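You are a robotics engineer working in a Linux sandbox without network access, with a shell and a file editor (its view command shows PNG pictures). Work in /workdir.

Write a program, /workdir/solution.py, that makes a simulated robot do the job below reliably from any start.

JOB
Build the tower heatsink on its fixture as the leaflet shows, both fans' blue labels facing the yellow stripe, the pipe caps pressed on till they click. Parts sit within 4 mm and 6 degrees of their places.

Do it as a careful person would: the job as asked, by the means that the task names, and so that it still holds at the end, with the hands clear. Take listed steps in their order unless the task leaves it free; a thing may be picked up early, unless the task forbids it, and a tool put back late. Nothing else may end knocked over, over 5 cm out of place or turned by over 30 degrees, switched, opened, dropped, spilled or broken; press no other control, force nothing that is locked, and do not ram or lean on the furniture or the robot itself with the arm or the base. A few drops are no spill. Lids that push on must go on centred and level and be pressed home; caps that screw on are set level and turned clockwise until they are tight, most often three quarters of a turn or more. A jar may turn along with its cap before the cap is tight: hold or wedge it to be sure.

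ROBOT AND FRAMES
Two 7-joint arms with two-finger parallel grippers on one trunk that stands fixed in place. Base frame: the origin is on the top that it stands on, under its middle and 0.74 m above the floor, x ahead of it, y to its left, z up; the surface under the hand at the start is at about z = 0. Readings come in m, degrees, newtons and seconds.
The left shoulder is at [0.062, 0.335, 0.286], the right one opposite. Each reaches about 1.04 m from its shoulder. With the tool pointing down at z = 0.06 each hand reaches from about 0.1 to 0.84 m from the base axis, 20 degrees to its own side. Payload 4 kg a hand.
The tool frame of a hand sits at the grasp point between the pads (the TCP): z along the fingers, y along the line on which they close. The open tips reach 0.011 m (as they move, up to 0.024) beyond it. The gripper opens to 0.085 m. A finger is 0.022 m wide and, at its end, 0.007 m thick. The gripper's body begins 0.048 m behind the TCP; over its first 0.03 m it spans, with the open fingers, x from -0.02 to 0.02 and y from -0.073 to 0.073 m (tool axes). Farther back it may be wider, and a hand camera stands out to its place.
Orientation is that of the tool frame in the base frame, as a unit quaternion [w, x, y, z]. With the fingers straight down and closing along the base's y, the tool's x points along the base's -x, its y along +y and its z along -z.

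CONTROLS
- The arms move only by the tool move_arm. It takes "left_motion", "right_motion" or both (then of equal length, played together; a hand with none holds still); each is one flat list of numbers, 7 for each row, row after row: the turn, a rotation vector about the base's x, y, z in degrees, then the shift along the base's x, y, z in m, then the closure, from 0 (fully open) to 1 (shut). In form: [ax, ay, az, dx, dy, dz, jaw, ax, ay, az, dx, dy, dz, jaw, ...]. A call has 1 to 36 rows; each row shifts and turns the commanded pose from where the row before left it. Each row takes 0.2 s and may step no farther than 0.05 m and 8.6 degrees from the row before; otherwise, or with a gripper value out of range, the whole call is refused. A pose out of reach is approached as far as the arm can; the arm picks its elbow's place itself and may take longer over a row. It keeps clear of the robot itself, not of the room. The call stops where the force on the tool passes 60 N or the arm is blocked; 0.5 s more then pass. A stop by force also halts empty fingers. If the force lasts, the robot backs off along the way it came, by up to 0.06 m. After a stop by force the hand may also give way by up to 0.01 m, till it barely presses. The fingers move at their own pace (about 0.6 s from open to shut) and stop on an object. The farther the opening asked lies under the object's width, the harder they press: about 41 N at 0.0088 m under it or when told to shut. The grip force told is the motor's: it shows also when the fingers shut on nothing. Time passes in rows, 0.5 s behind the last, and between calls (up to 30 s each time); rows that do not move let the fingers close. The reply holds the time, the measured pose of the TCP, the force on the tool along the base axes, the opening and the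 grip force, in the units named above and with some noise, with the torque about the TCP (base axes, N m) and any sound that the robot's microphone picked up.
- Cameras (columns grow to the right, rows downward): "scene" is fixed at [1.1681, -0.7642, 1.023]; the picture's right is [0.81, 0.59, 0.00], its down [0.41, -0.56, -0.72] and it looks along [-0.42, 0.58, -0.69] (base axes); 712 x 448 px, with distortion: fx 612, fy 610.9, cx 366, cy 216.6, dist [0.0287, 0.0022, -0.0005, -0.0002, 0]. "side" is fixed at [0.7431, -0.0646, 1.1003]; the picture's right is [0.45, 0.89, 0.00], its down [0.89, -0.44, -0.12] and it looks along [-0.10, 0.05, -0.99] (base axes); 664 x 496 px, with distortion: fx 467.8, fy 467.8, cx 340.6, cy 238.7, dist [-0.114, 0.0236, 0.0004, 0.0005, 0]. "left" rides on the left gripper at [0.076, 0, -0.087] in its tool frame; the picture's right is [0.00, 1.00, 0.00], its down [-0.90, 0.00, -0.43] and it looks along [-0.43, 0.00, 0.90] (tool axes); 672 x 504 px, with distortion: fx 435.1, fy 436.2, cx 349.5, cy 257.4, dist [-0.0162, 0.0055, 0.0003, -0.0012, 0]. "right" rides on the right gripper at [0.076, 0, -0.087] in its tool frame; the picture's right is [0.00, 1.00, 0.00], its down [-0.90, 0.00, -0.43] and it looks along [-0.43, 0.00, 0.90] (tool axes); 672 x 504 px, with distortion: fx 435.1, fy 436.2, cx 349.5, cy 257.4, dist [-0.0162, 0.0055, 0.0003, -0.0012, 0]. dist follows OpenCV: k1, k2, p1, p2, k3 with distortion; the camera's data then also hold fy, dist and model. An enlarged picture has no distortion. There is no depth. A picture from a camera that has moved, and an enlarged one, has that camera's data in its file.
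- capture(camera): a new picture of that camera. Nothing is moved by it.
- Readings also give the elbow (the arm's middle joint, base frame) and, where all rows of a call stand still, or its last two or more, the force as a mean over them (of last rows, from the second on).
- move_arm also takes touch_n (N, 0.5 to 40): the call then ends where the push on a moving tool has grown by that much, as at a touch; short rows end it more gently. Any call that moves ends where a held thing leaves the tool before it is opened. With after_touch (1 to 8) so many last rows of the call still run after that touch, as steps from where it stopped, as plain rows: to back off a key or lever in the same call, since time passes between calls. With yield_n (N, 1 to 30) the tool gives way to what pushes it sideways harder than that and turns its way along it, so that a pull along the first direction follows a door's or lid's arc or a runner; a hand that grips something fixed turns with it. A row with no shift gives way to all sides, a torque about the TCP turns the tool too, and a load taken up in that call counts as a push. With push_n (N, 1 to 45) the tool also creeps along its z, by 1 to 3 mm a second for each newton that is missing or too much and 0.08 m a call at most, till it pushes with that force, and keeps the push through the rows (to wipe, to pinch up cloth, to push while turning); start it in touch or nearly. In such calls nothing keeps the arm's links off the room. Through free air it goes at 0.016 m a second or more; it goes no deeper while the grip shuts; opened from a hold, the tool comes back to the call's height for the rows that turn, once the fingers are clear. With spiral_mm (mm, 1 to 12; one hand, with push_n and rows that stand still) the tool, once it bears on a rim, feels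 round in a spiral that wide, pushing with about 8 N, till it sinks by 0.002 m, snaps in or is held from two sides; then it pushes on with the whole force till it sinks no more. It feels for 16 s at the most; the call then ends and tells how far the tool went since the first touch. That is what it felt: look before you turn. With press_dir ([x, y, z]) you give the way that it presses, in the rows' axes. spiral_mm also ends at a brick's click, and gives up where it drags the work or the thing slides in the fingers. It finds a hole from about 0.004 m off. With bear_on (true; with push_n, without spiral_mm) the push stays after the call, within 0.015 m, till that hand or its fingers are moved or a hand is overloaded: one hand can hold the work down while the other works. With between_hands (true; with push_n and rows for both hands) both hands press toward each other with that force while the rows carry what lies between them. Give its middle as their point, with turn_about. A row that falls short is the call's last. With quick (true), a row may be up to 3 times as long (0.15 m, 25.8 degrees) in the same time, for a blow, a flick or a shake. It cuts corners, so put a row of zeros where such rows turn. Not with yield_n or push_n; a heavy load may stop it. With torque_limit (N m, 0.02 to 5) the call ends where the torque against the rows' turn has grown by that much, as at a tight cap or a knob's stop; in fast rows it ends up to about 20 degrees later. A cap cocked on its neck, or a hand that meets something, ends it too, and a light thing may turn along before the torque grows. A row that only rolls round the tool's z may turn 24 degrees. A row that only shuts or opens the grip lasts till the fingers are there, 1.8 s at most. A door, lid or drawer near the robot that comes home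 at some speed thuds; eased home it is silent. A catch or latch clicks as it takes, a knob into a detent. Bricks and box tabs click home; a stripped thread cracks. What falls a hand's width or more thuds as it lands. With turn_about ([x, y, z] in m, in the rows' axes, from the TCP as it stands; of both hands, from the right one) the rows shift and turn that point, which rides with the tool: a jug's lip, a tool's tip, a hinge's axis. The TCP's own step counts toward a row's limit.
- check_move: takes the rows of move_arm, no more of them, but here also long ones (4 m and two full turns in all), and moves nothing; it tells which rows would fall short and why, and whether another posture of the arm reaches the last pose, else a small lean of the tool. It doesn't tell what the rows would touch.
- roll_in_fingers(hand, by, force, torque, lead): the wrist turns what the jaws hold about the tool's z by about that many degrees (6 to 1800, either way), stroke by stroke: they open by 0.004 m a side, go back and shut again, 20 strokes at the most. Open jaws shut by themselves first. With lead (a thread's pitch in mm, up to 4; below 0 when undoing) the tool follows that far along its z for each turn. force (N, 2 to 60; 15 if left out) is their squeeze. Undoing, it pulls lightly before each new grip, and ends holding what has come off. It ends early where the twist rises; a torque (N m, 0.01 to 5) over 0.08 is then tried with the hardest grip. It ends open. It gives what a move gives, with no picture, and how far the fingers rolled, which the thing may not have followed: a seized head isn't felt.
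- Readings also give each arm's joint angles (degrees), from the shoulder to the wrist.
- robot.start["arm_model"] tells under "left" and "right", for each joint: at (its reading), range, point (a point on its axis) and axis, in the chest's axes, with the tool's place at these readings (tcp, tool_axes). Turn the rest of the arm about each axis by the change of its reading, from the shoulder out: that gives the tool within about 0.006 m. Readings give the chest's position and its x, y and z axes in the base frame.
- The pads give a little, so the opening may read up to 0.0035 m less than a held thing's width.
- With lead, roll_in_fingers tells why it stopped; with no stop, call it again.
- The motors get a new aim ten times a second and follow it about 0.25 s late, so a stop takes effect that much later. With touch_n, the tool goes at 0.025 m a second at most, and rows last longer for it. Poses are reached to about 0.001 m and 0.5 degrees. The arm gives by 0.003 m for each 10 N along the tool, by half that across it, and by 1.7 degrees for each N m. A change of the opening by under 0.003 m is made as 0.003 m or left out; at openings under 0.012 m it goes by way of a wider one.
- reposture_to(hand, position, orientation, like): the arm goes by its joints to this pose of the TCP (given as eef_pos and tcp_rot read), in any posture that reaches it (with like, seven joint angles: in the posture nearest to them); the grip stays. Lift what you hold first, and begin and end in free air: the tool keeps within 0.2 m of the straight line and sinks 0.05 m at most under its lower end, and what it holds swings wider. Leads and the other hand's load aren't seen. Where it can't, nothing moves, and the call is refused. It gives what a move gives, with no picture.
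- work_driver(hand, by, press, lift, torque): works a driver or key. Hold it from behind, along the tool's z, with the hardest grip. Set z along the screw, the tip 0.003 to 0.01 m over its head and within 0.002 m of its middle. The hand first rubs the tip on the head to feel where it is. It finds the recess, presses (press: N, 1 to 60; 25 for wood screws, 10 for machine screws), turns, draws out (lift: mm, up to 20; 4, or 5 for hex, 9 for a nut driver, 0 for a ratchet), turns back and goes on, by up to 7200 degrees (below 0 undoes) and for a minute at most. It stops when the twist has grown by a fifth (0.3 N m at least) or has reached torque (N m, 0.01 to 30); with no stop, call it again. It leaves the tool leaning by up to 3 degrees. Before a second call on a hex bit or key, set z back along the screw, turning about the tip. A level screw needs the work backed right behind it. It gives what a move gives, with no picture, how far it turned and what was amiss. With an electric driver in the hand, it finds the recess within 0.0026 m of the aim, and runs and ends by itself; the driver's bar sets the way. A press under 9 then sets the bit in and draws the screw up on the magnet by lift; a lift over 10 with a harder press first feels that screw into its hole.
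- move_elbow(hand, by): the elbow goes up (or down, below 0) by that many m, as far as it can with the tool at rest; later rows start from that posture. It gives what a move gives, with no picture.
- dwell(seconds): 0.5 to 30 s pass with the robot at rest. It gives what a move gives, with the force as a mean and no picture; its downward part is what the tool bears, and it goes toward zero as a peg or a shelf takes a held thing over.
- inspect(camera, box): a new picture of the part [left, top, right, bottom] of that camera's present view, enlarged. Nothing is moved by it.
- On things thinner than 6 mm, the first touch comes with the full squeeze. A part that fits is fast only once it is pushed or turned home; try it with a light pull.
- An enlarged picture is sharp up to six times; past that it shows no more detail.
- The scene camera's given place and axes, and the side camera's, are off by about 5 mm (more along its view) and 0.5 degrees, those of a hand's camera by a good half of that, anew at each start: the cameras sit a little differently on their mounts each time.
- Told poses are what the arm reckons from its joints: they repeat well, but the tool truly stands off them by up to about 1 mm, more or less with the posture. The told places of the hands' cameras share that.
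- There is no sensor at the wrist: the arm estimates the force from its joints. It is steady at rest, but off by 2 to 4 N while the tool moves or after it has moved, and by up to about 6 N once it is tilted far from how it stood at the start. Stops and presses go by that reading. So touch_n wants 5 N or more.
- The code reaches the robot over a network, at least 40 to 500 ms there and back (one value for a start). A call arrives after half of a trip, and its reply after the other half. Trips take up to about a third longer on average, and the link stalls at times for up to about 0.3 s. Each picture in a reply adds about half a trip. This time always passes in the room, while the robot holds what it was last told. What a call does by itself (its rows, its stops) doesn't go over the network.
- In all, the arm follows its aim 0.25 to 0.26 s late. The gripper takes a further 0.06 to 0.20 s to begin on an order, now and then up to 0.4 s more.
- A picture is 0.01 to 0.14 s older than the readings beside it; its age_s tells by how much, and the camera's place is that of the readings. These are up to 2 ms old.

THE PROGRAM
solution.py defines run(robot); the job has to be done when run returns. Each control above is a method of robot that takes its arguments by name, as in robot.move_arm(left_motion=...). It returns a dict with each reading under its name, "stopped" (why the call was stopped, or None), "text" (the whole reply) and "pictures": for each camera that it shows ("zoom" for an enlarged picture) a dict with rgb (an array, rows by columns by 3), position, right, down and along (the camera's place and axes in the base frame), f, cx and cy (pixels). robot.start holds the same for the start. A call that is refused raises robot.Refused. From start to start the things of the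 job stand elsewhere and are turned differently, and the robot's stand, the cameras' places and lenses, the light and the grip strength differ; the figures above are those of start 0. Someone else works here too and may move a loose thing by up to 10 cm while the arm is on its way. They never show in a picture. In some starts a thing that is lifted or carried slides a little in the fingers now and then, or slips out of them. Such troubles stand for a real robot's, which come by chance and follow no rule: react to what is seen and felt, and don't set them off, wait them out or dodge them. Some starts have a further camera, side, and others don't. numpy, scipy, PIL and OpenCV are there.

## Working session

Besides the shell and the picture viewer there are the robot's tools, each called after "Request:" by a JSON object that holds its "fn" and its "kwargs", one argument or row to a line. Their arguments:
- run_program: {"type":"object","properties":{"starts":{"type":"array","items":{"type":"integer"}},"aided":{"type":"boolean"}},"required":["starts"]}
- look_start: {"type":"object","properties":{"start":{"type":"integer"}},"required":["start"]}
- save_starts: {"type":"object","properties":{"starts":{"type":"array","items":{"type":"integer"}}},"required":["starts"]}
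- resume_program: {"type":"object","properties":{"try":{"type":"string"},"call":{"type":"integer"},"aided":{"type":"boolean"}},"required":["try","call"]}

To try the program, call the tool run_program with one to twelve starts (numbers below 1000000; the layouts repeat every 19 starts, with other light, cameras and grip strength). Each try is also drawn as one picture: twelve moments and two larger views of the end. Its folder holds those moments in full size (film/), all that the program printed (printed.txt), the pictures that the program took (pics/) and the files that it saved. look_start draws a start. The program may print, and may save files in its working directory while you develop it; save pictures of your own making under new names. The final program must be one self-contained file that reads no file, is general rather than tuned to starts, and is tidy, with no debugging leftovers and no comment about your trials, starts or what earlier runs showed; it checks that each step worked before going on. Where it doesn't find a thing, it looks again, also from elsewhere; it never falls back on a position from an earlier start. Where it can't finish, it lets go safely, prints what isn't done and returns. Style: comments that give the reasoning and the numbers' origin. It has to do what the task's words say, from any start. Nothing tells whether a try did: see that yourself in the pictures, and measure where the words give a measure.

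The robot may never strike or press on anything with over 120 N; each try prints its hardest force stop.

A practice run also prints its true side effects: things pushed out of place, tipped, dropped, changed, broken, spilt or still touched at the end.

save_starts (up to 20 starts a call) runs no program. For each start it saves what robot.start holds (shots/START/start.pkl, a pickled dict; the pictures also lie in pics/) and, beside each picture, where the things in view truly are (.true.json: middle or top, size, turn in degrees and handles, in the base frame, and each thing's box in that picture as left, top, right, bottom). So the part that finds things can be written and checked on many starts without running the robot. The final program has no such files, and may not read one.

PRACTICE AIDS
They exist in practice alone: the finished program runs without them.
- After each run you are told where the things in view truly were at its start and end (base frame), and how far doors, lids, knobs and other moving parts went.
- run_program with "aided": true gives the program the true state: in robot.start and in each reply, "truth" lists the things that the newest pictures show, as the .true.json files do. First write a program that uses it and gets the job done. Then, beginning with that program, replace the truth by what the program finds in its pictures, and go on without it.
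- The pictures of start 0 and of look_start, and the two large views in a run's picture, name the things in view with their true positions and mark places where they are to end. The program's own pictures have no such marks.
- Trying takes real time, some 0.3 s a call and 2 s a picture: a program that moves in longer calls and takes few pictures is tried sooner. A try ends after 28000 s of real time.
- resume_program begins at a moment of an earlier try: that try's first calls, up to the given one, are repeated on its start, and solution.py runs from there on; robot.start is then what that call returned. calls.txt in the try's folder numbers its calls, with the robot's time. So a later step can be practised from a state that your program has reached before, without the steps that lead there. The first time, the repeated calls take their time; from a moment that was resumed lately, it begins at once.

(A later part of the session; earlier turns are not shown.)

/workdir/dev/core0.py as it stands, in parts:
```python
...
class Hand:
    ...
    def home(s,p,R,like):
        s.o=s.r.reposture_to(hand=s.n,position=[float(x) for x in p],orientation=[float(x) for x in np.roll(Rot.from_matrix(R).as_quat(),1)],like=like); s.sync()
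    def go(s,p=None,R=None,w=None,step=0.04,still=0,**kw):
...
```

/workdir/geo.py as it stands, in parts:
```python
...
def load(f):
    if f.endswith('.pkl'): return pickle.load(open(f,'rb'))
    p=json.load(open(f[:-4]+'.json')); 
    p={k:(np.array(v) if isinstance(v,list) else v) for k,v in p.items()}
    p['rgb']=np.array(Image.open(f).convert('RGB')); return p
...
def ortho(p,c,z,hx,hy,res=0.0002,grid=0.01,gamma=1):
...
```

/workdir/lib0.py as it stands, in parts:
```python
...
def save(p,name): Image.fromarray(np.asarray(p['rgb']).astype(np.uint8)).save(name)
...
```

View /tmp/m1.png

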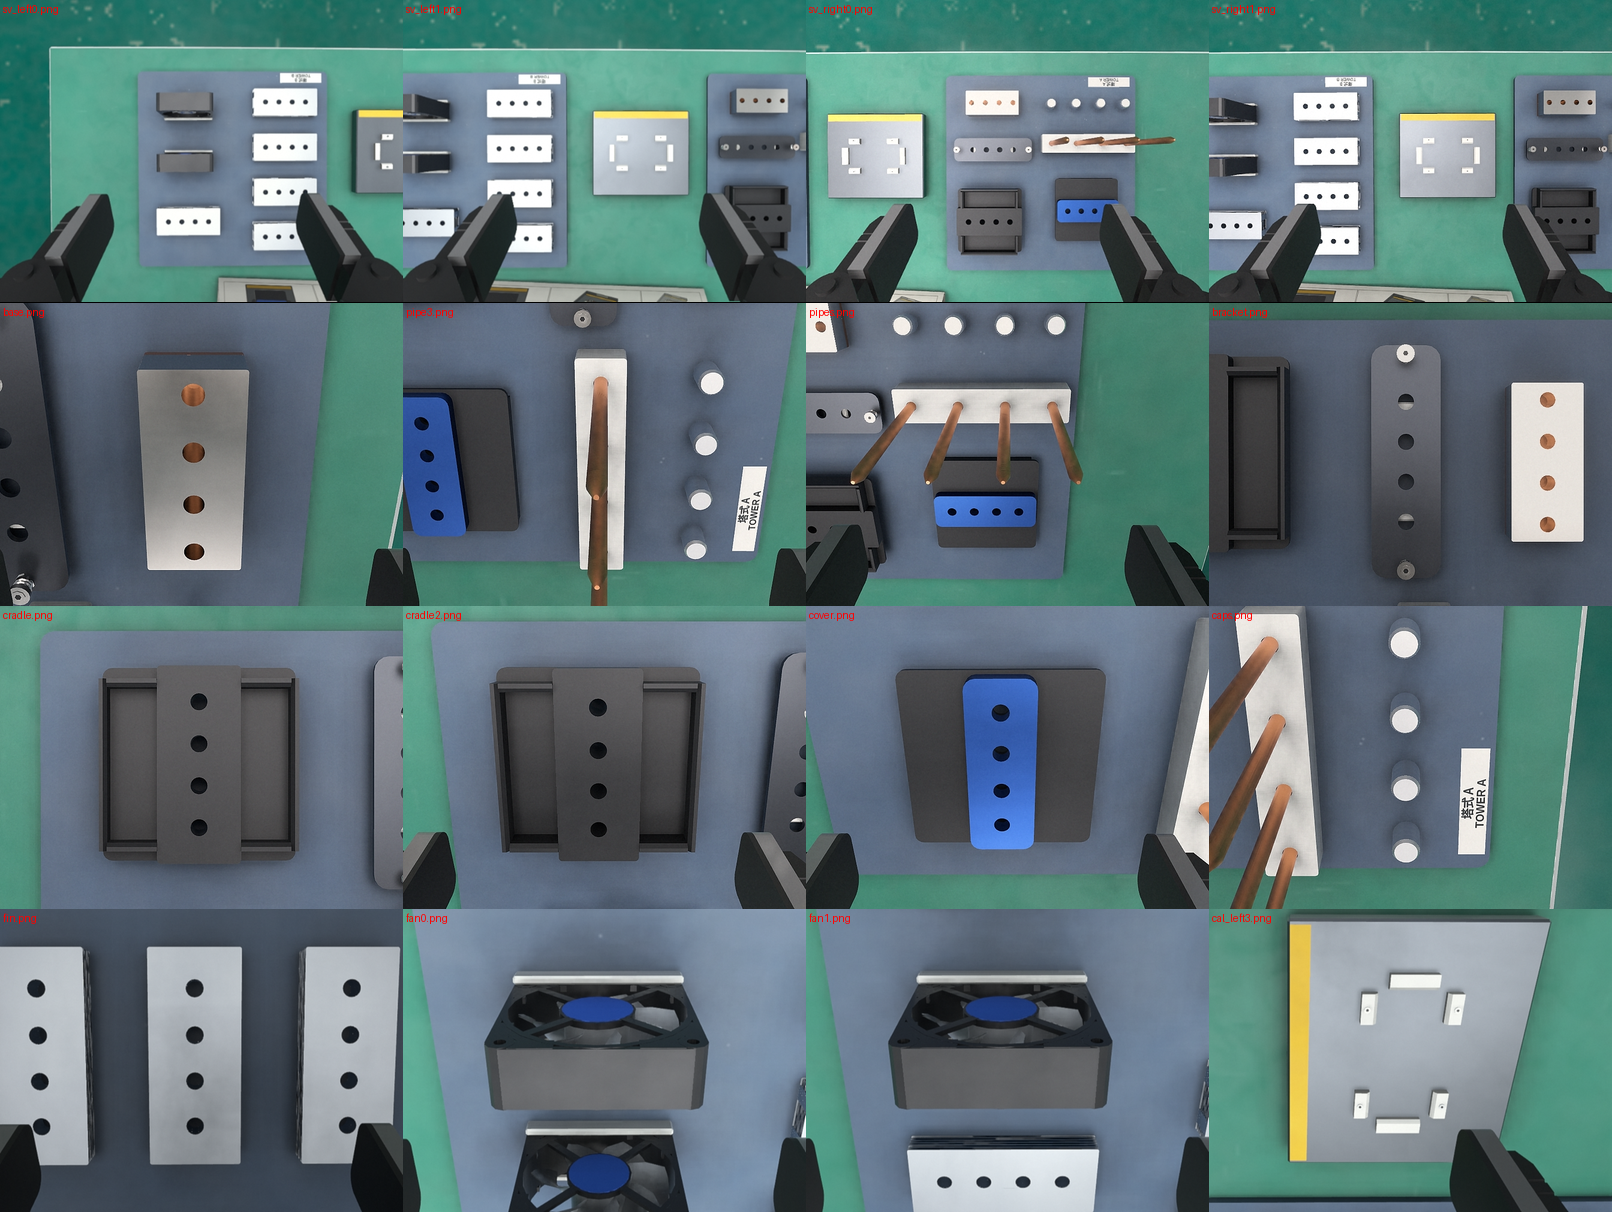

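```bash
cd /workdir/dev; cat > p1_geometry.py <<'EOF'
import numpy as np
from scipy import fft, ndimage, optimize
from scipy.spatial.transform import Rotation

MM = 0.001
X, Y, Z = np.eye(3)

# ------------------------------------------------------------------ poses
# A pose is a 4 x 4 matrix.  Angles are in degrees and lengths in m, unless marked as mm.

DOWN = np.diag([-1.0, 1.0, -1.0])       # the tool's axes with the fingers straight down


def turn(vector):
    return Rotation.from_rotvec(vector, degrees=True).as_matrix()


def turn_vector(matrix):
    return Rotation.from_matrix(matrix).as_rotvec(degrees=True)


def unit(v):
    return v / np.maximum(np.linalg.norm(v, axis=-1, keepdims=True), 1e-12)


def pose(position=(0, 0, 0), rotation=np.eye(3)):
    T = np.eye(4)
    T[:3, :3], T[:3, 3] = rotation, position
    return T


def flat_pose(position, yaw):
    return pose(position, turn(Z * yaw))


def inverse(T):
    return pose(-T[:3, :3].T @ T[:3, 3], T[:3, :3].T)


def apply(T, points):
    return np.asarray(points, float) @ T[:3, :3].T + T[:3, 3]


def shifted(T, shift):
    return pose(T[:3, 3] + shift, T[:3, :3])


def yaw_of(T):
    return np.degrees(np.arctan2(T[1, 0], T[0, 0]))


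def tilt_of(T):
    return np.degrees(np.arccos(np.clip(T[2, 2], -1, 1)))


def wrap(angle, period=360.0):
    return (angle + period / 2) % period - period / 2


def attitude(yaw, lean=0.0):
    """Fingers down.  The camera is on the side -x at yaw 0, -y at 90, +x at 180 and +y at 270.
    A lean tips the fingers toward the camera's side; at 25 degrees the camera looks straight down."""
    return turn(Z * yaw) @ DOWN @ turn(Y * lean)


def to_angles(R):
    """A tool attitude as (swing about x, swing about y, yaw).  Going straight from one such triple
    to another passes through yaw 180, the middle of the wrist's range, and never round its back."""
    axis = np.cross(-Z, R[:, 2])
    swing = unit(axis) * np.degrees(np.arctan2(np.linalg.norm(axis), -R[2, 2]))
    return np.array([swing[0], swing[1], yaw_of(turn(-swing) @ R @ DOWN) % 360])


def from_angles(angles):
    return turn([angles[0], angles[1], 0]) @ attitude(angles[2])


# ------------------------------------------------------------------ the gripper (from its data sheet)

OPEN = 0.085
CAMERA = pose([0.076, 0, -0.087], turn(Y * -25.5) @ np.array([[0, -1, 0], [1, 0, 0], [0, 0, 1.0]]))


def tip_reach(width):
    """How far the fingertips stand beyond the TCP.  They swing on links 57 mm long, which gives
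    the stated 11 mm when open and 24 mm when shut."""
    across = 0.0376 - (OPEN - width) / 2
    return min(0.024, 0.011 + np.sqrt(0.05715 ** 2 - across ** 2) - 0.043)


def finger_boxes(width):
    """Boxes (low corner, high corner; tool frame) round the pads and the links behind them."""
    tip, half = tip_reach(width), width / 2
    boxes = []
    for low, high in (([-0.0118, half - 0.0005, tip - 0.039], [0.0118, half + 0.015, tip + 0.001]),
                      ([-0.016, half, tip - 0.06], [0.016, half + 0.035, tip - 0.037]),
                      ([-0.021, 0, -0.1], [0.021, 0.073, -0.048])):
        boxes += [(low, high), ([low[0], -high[1], low[2]], [high[0], -low[1], high[2]])]
    return np.array(boxes)
EOF
cat > p2_vision.py <<'EOF'


# ------------------------------------------------------------------ pictures

class View:
    """One picture.  For a hand camera, `mount` corrects where it sits on the hand and `width` is
    the gripper's opening, which tells what the fingers hide."""

    def __init__(self, picture, mount=np.eye(4), width=None):
        axes = np.stack([picture["right"], picture["down"], picture["along"]], 1)
        self.told = pose(picture["position"], Rotation.from_matrix(axes).as_matrix())
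        self.tool = self.told @ inverse(CAMERA)
        self.pose = self.told @ mount
        self.width = width
        self.rgb = np.asarray(picture["rgb"], np.float32)
        self.size = np.array(self.rgb.shape[1::-1])
        self.focal = np.array([picture["f"], picture.get("fy", picture["f"])])
        self.centre = np.array([picture["cx"], picture["cy"]])
        self.dist = picture.get("dist")

    @property
    def eye(self):
        return self.pose[:3, 3]

    def _distort(self, q):
        if self.dist is None:
            return q
        k1, k2, p1, p2, k3 = self.dist
        x, y = q[..., 0], q[..., 1]
        r2 = np.minimum(x * x + y * y, 4.0)
        gain = 1 + r2 * (k1 + r2 * (k2 + r2 * k3))
        return np.stack([x * gain + 2 * p1 * x * y + p2 * (r2 + 2 * x * x),
                         y * gain + p1 * (r2 + 2 * y * y) + 2 * p2 * x * y], -1)

    def project(self, points):
        local = (points - self.eye) @ self.pose[:3, :3]
        return self._distort(local[..., :2] / np.maximum(local[..., 2:], 1e-3)) * self.focal + self.centre

    def rays(self, pixels):
        seen = (np.asarray(pixels, float) - self.centre) / self.focal
        q = seen
        for _ in range(5):
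            q = q + seen - self._distort(q)
        return unit(np.concatenate([q, np.ones_like(q[..., :1])], -1) @ self.pose[:3, :3].T)

    def at_height(self, pixels, z):
        rays = self.rays(pixels)
        return self.eye + rays * ((z - self.eye[2]) / rays[..., 2:])

    def pixel_size(self, points):
        return np.maximum((points - self.eye) @ self.pose[:3, 2], 1e-3) / self.focal[0]

    def sees(self, points):
        """Which points lie in the picture and not behind this hand's fingers."""
        pixels = self.project(points)
        free = np.all((pixels > 2) & (pixels < self.size - 3), -1)
        if self.width is not None:
            to_tool = inverse(self.tool)
            eye = apply(to_tool, self.eye)
            way = apply(to_tool, points) - eye + 1e-9
            for low, high in finger_boxes(self.width):
                a, b = (low - eye) / way, (high - eye) / way
                enter, leave = np.minimum(a, b).max(-1), np.maximum(a, b).min(-1)
                free &= ~((enter < leave) & (enter < 0.995))
        return free

    def colour(self, pixels):
        where = [pixels[..., 1], pixels[..., 0]]
        return np.stack([ndimage.map_coordinates(self.rgb[..., c], where, order=1, mode="nearest")
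                         for c in range(3)], -1)

    def plan(self, z, step):
        """The picture as a map of the level plane at height z: points, colours, what is in sight."""
        corners = self.at_height(self.size * np.array([[0, 0], [0, 1], [1, 0], [1, 1]]), z)[:, :2]
        low = np.maximum(corners.min(0), self.eye[:2] - 0.45)
        high = np.minimum(corners.max(0), self.eye[:2] + 0.45)
        xs, ys = np.meshgrid(*[np.arange(a, b, step) for a, b in zip(low, high)], indexing="ij")
        points = np.stack([xs, ys, np.full_like(xs, z)], -1)
        return points, self.colour(self.project(points)), self.sees(points)


def edge_field(image, blur):
    """Edges as complex numbers: the angle is twice that of the gradient (counted from the first
    image axis), so light-dark and dark-light are alike; the size runs up to 1 for any clear edge,
    so that black parts count as much as shiny ones."""
    a = ndimage.gaussian_filter(image, (blur, blur, 0), order=(1, 0, 0)) * blur
    b = ndimage.gaussian_filter(image, (blur, blur, 0), order=(0, 1, 0)) * blur
    power = (a * a + b * b).sum(-1)
    floor = max(4 * np.median(power), 0.02 * np.percentile(power, 90), 2.0)
    field = ((a + 1j * b) ** 2).sum(-1) / (power + floor)
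    return field * np.sqrt((power + 1e-6) / (ndimage.maximum_filter(power, 2 * int(1.5 * blur) + 1) + 1e-6))


def image_normals(view, points, tangents):
    pixels = view.project(points)
    along = unit(view.project(points + 1e-4 * tangents) - pixels)
    return pixels, along[..., ::-1] * [1, -1]


def scan(view, outline, z, yaws, least, step=1.25 * MM):
    """Level poses at height z, best first, at which the outline lies on edges of the picture."""
    points, image, seen = view.plan(z, step)
    field = edge_field(image, 1.0) * ndimage.binary_erosion(seen, iterations=2)
    model, tangents = outline(np.array([0, 0, 1.0]))
    model, tangents = (v[np.abs(model[:, 2]) < 1.5 * MM] for v in (model, tangents))
    size = [fft.next_fast_len(n + int(0.12 / step)) for n in seen.shape]
    spectrum = fft.fft2(field.astype(np.complex64), size)
    best, best_yaw = np.full(seen.shape, -1.0), np.zeros(seen.shape)
    for yaw in yaws:
        R = turn(Z * yaw)
        cells, t = np.round((model @ R.T)[:, :2] / step).astype(int), tangents @ R.T
        stamp = np.zeros(size, np.complex64)
        np.add.at(stamp, tuple(cells.T), -(t[:, 0] + 1j * t[:, 1]) ** 2 / len(t))
        score = fft.ifft2(spectrum * np.conj(fft.fft2(stamp))).real[:seen.shape[0], :seen.shape[1]]
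        best_yaw[score > best] = yaw
        best = np.maximum(best, score)
    peaks = np.argwhere((best == ndimage.maximum_filter(best, 11)) & (best > least))
    peaks = sorted(map(tuple, peaks), key=lambda cell: -best[cell])
    return [flat_pose(points[cell], best_yaw[cell]) for cell in peaks]


def best_of(view, outline, poses, blur=0.7 * MM):
    """Of many poses near each other, the one whose outline lies best on edges of the picture."""
    middle = poses[len(poses) // 2]
    model, tangents = outline(apply(inverse(middle), view.eye))
    keep = np.flatnonzero(view.sees(apply(middle, model)))
    if len(keep) < 8:
        return middle
    keep = keep[::1 + len(keep) // 160]
    model, tangents = model[keep], tangents[keep]
    field = edge_field(view.rgb, max(1.0, blur / np.median(view.pixel_size(apply(middle, model)))))
    scores = []
    for chunk in np.array_split(poses, 1 + len(poses) // 2000):
        turned = chunk[:, :3, :3].transpose(0, 2, 1)
        pixels, normals = image_normals(view, model @ turned + chunk[:, None, :3, 3], tangents @ turned)
        cells = np.clip(np.round(pixels).astype(int), 0, view.size - 1)
        wanted = (normals[..., 1] - 1j * normals[..., 0]) ** 2
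        scores.append((field[cells[..., 1], cells[..., 0]] * wanted).real.mean(1))
    return poses[np.argmax(np.concatenate(scores))]


def variations(T, frame, **spans):
    """Poses round T.  spans: x, y, z (mm) and rx, ry, rz (degrees) as (half range, step), meant in
    the axes and about the origin of `frame`."""
    axes = [np.arange(-spans[k][0], spans[k][0] + 1e-6, spans[k][1]) if k in spans else [0.0]
            for k in ("x", "y", "z", "rx", "ry", "rz")]
    grid = np.stack(np.meshgrid(*axes, indexing="ij"), -1).reshape(-1, 6)
    moves = np.tile(np.eye(4), (len(grid), 1, 1))
    moves[:, :3, :3], moves[:, :3, 3] = turn(grid[:, 3:]), grid[:, :3] * MM
    return frame @ moves @ inverse(frame) @ T


def nearest_edges(view, points, tangents, reach):
    """Looks across each model edge, up to `reach` to both sides, for the edge in the picture.
    Gives where it is (pixels), the direction across it, and whether there is a clear one."""
    pixels, normals = image_normals(view, points, tangents)
    span = np.maximum(reach / view.pixel_size(points), 2.0)[:, None]
    offsets = np.arange(-np.ceil(span.max()) - 3, np.ceil(span.max()) + 3.1, 0.5)
    line = pixels[:, None] + offsets[:, None] * normals[:, None]
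    sideways = (normals[:, ::-1] * [1, -1])[:, None]
    profile = sum(view.colour(line + k * sideways) for k in (-1, 0, 1)) / 3
    slope = np.linalg.norm(ndimage.gaussian_filter1d(profile, 1.6, axis=1, order=1), axis=-1) * 2
    peak = (slope >= np.roll(slope, 1, 1)) & (slope >= np.roll(slope, -1, 1)) & (np.abs(offsets) <= span)
    merit = peak * np.sqrt(slope) * (1 - 0.6 * (offsets / span) ** 2)
    at, rows = np.clip(merit.argmax(1), 1, len(offsets) - 2), np.arange(len(points))
    before, top, after = slope[rows, at - 1], slope[rows, at], slope[rows, at + 1]
    fine = np.clip(0.5 * (after - before) / np.maximum(2 * top - before - after, 1e-6), -1, 1)
    clear = (merit.max(1) > 0) & (top > 3.0)        # grain alone gives slopes of 1 to 2 grey levels a pixel
    return pixels + (offsets[at] + 0.5 * fine)[:, None] * normals, normals, clear


class Fit:
    """An outline drawn onto the edges in one or more pictures.

    slack: how far the pose may stray from the guess (standard deviations: x, y, z in mm, then turns
    about them in degrees), in the axes of `frame`; 0 holds that freedom fixed.
    Results: pose; support, the share of the edge points in sight that lie on an edge; shown, the
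    share of all edge points that is in sight."""

    def __init__(self, views, outline, guess, slack, frame=None, reaches=(2.0, 1.0, 0.5), prior=None):
        frame = pose(guess[:3, 3]) if frame is None else frame
        slack = np.asarray(slack, float)
        self.pose, self.support, self.shown = guess, 0.0, 0.0
        for reach in reaches:
            self._match(views, outline, reach * MM)
            if sum(len(m[1]) for m in self.matches) < 8:
                return
            self._solve(guess if prior is None else prior, frame, slack, reach)
        total, seen = self._match(views, outline, reaches[-1] * MM)
        near = sum(np.sum(np.abs(self.errors(m)) < np.maximum(0.25 * MM, 0.9 * m[0].pixel_size(apply(self.pose, m[1]))))
                   for m in self.matches)
        self.support, self.shown = near / max(seen, 1), seen / total

    def _match(self, views, outline, reach):
        self.matches, total, seen = [], 0, 0
        for view in views:
            model, tangents = outline(apply(inverse(self.pose), view.eye))
            keep = view.sees(apply(self.pose, model))
            total, seen = total + len(model), seen + keep.sum()
            if keep.any():
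                model, tangents = model[keep], tangents[keep] @ self.pose[:3, :3].T
                pixels, normals, clear = nearest_edges(view, apply(self.pose, model), tangents, reach)
                self.matches.append((view, model[clear], pixels[clear], normals[clear]))
        return total, seen

    def errors(self, match, T=None):
        view, model, pixels, normals = match
        points = apply(self.pose if T is None else T, model)
        return ((view.project(points) - pixels) * normals).sum(-1) * view.pixel_size(points)

    def _solve(self, prior, frame, slack, reach):
        def placed(v):
            return frame @ pose(v[:3] * MM, turn(v[3:])) @ inverse(frame) @ prior

        def errors_mm(v):
            T = placed(v)
            return np.concatenate([self.errors(m, T) for m in self.matches]) / MM

        so_far = inverse(frame) @ self.pose @ inverse(prior) @ frame
        v = np.concatenate([so_far[:3, 3] / MM, turn_vector(so_far[:3, :3])])
        free = np.flatnonzero(slack)
        noise = 0.5         # mm a point: far more than its scatter, since neighbours share their errors
        for _ in range(5):
            e = errors_mm(v)
            J = np.stack([(errors_mm(v + 0.01 * np.eye(6)[k]) - e) / 0.01 for k in free], 1)
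            weight = 1 / (1 + (e / (0.25 * reach)) ** 2) ** 2 / noise ** 2
            v[free] -= np.linalg.solve(J.T @ (J * weight[:, None]) + np.diag(slack[free] ** -2),
                                       J.T @ (weight * e) + v[free] / slack[free] ** 2)
        self.pose = placed(v)


# ------------------------------------------------------------------ outlines
# An outline gives, for an eye in the part's frame, points on its visible edges and their tangents.
# Their arguments are in mm.

def segment(a, b, spacing=2.5):
    a, b = np.array(a, float), np.array(b, float)
    shares = np.linspace(0, 1, max(2, int(np.linalg.norm(b - a) / spacing) + 1))[:, None]
    return (a + shares * (b - a)) * MM, np.tile(unit(b - a), (len(shares), 1))


def ring(centre, radius, count=24):
    angle = np.arange(count) * 2 * np.pi / count
    outward = np.stack([np.cos(angle), np.sin(angle), 0 * angle], 1)
    return (np.array(centre) + radius * outward) * MM, np.cross(Z, outward)


def sides(half_x, half_y, z=0.0, corner=1.5):
    """The four straight sides of a level rectangle, without its corners."""
    x, y = half_x - corner, half_y - corner
    return ([segment([s * half_x, -y, z], [s * half_x, y, z]) for s in (-1, 1)]
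            + [segment([-x, s * half_y, z], [x, s * half_y, z]) for s in (-1, 1)])


def joined(pieces):
    return tuple(np.concatenate(v) for v in zip(*pieces))


def fixed_outline(pieces):
    edges = joined(pieces)
    return lambda eye: edges


def flanks(eye, low, high, spacing=2.5):
    """The two lines along which the eye grazes a cylinder or cone on the z axis; low and high are
    its ends as (z, radius)."""
    eye = eye / MM
    away, bearing = np.hypot(eye[0], eye[1]), np.arctan2(eye[1], eye[0])
    at_eye = low[1] + (high[1] - low[1]) * (eye[2] - low[0]) / (high[0] - low[0])
    if abs(at_eye) >= away:
        return []
    lines = []
    for angle in bearing + np.array([-1, 1]) * np.arccos(at_eye / away):
        outward = np.array([np.cos(angle), np.sin(angle), 0])
        lines.append(segment(low[1] * outward + low[0] * Z, high[1] * outward + high[0] * Z, spacing))
    return lines


def arc(eye, z, radius, toward, count=24):
    """The half of a rim that is turned toward the eye (toward = 1) or away from it (-1)."""
    points, tangents = ring([0, 0, z], radius, count)
    keep = toward * (unit(points[:, :2]) @ unit(eye[:2])) > 0.2
    return points[keep], tangents[keep]
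EOF
cat > /tmp/t1.py <<'EOF'
import pickle,sys,time,glob
exec(open('/workdir/dev/p1_geometry.py').read()+open('/workdir/dev/p2_vision.py').read())
from PIL import Image, ImageDraw
def V(f,mount=np.eye(4),w=OPEN): return View(pickle.load(open(f,'rb')),mount,w)
def draw(view,items,out,k=2,gamma=0.8):
    I=Image.fromarray((255*(view.rgb/255)**gamma).astype(np.uint8)).resize((int(view.size[0]*k),int(view.size[1]*k)),Image.BICUBIC); D=ImageDraw.Draw(I)
    for ol,T in items:
        P=apply(T,ol(apply(inverse(T),view.eye))[0]); uv=(view.project(P)+.5)*k-.5
        for (u,v),s in zip(uv,view.sees(P)): D.ellipse([u-1,v-1,u+1,v+1],fill=(255,0,0) if s else (255,255,0))
    I.save(out)
EOF
cat > /tmp/t2.py <<'EOF'
exec(open('/tmp/t1.py').read())
v=V('/workdir/runs/009_start16/cal_right1.pkl')
print(np.round(v.tool,4))
sys.path.insert(0,'/workdir'); import geo
d=pickle.load(open('/tmp/cal16_right.pkl','rb'))
p=pickle.load(open('/workdir/runs/009_start16/cal_right1.pkl','rb'))
v=View(p,pose(d[:3]*MM,turn(d[3:6])),OPEN)
p.update(position=v.eye,right=v.pose[:3,0],down=v.pose[:3,1],along=v.pose[:3,2])
Image.fromarray(geo.ortho(p,(0.5002,-0.0506),0.018,0.08,0.09,res=0.00016)).save('/tmp/a.png')
s=pickle.load(open('/workdir/shots/0/start.pkl','rb')); print(np.round(View(s['pictures']['right']).tool,4),s['right_eef_pos'],s['right_tcp_rot']);print(np.round(View(s['pictures']['left']).tool,4),s['left_eef_pos'])
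EOF
python3 /tmp/t2.py
```

```text
[[ 1.     -0.0033  0.0041  0.52  ]
 [-0.0033 -1.     -0.0058 -0.0507]
 [ 0.0041  0.0058 -1.      0.1325]
 [ 0.      0.      0.      1.    ]]
[[-1.000e+00 -2.000e-03 -2.000e-04  4.782e-01]
 [-2.000e-03  1.000e+00  9.000e-04 -2.584e-01]
 [ 2.000e-04  9.000e-04 -1.000e+00  3.287e-01]
 [ 0.000e+00  0.000e+00  0.000e+00  1.000e+00]] [0.4777, -0.2579, 0.3282] [0.0, -0.001, 1.0, 0.001]
[[-1.000e+00 -1.000e-03  2.000e-04  3.650e-01]
 [-1.000e-03  1.000e+00 -2.000e-04  9.730e-02]
 [-2.000e-04 -2.000e-04 -1.000e+00  3.466e-01]
 [ 0.000e+00  0.000e+00  0.000e+00  1.000e+00]] [0.3633, 0.0974, 0.3459]
```

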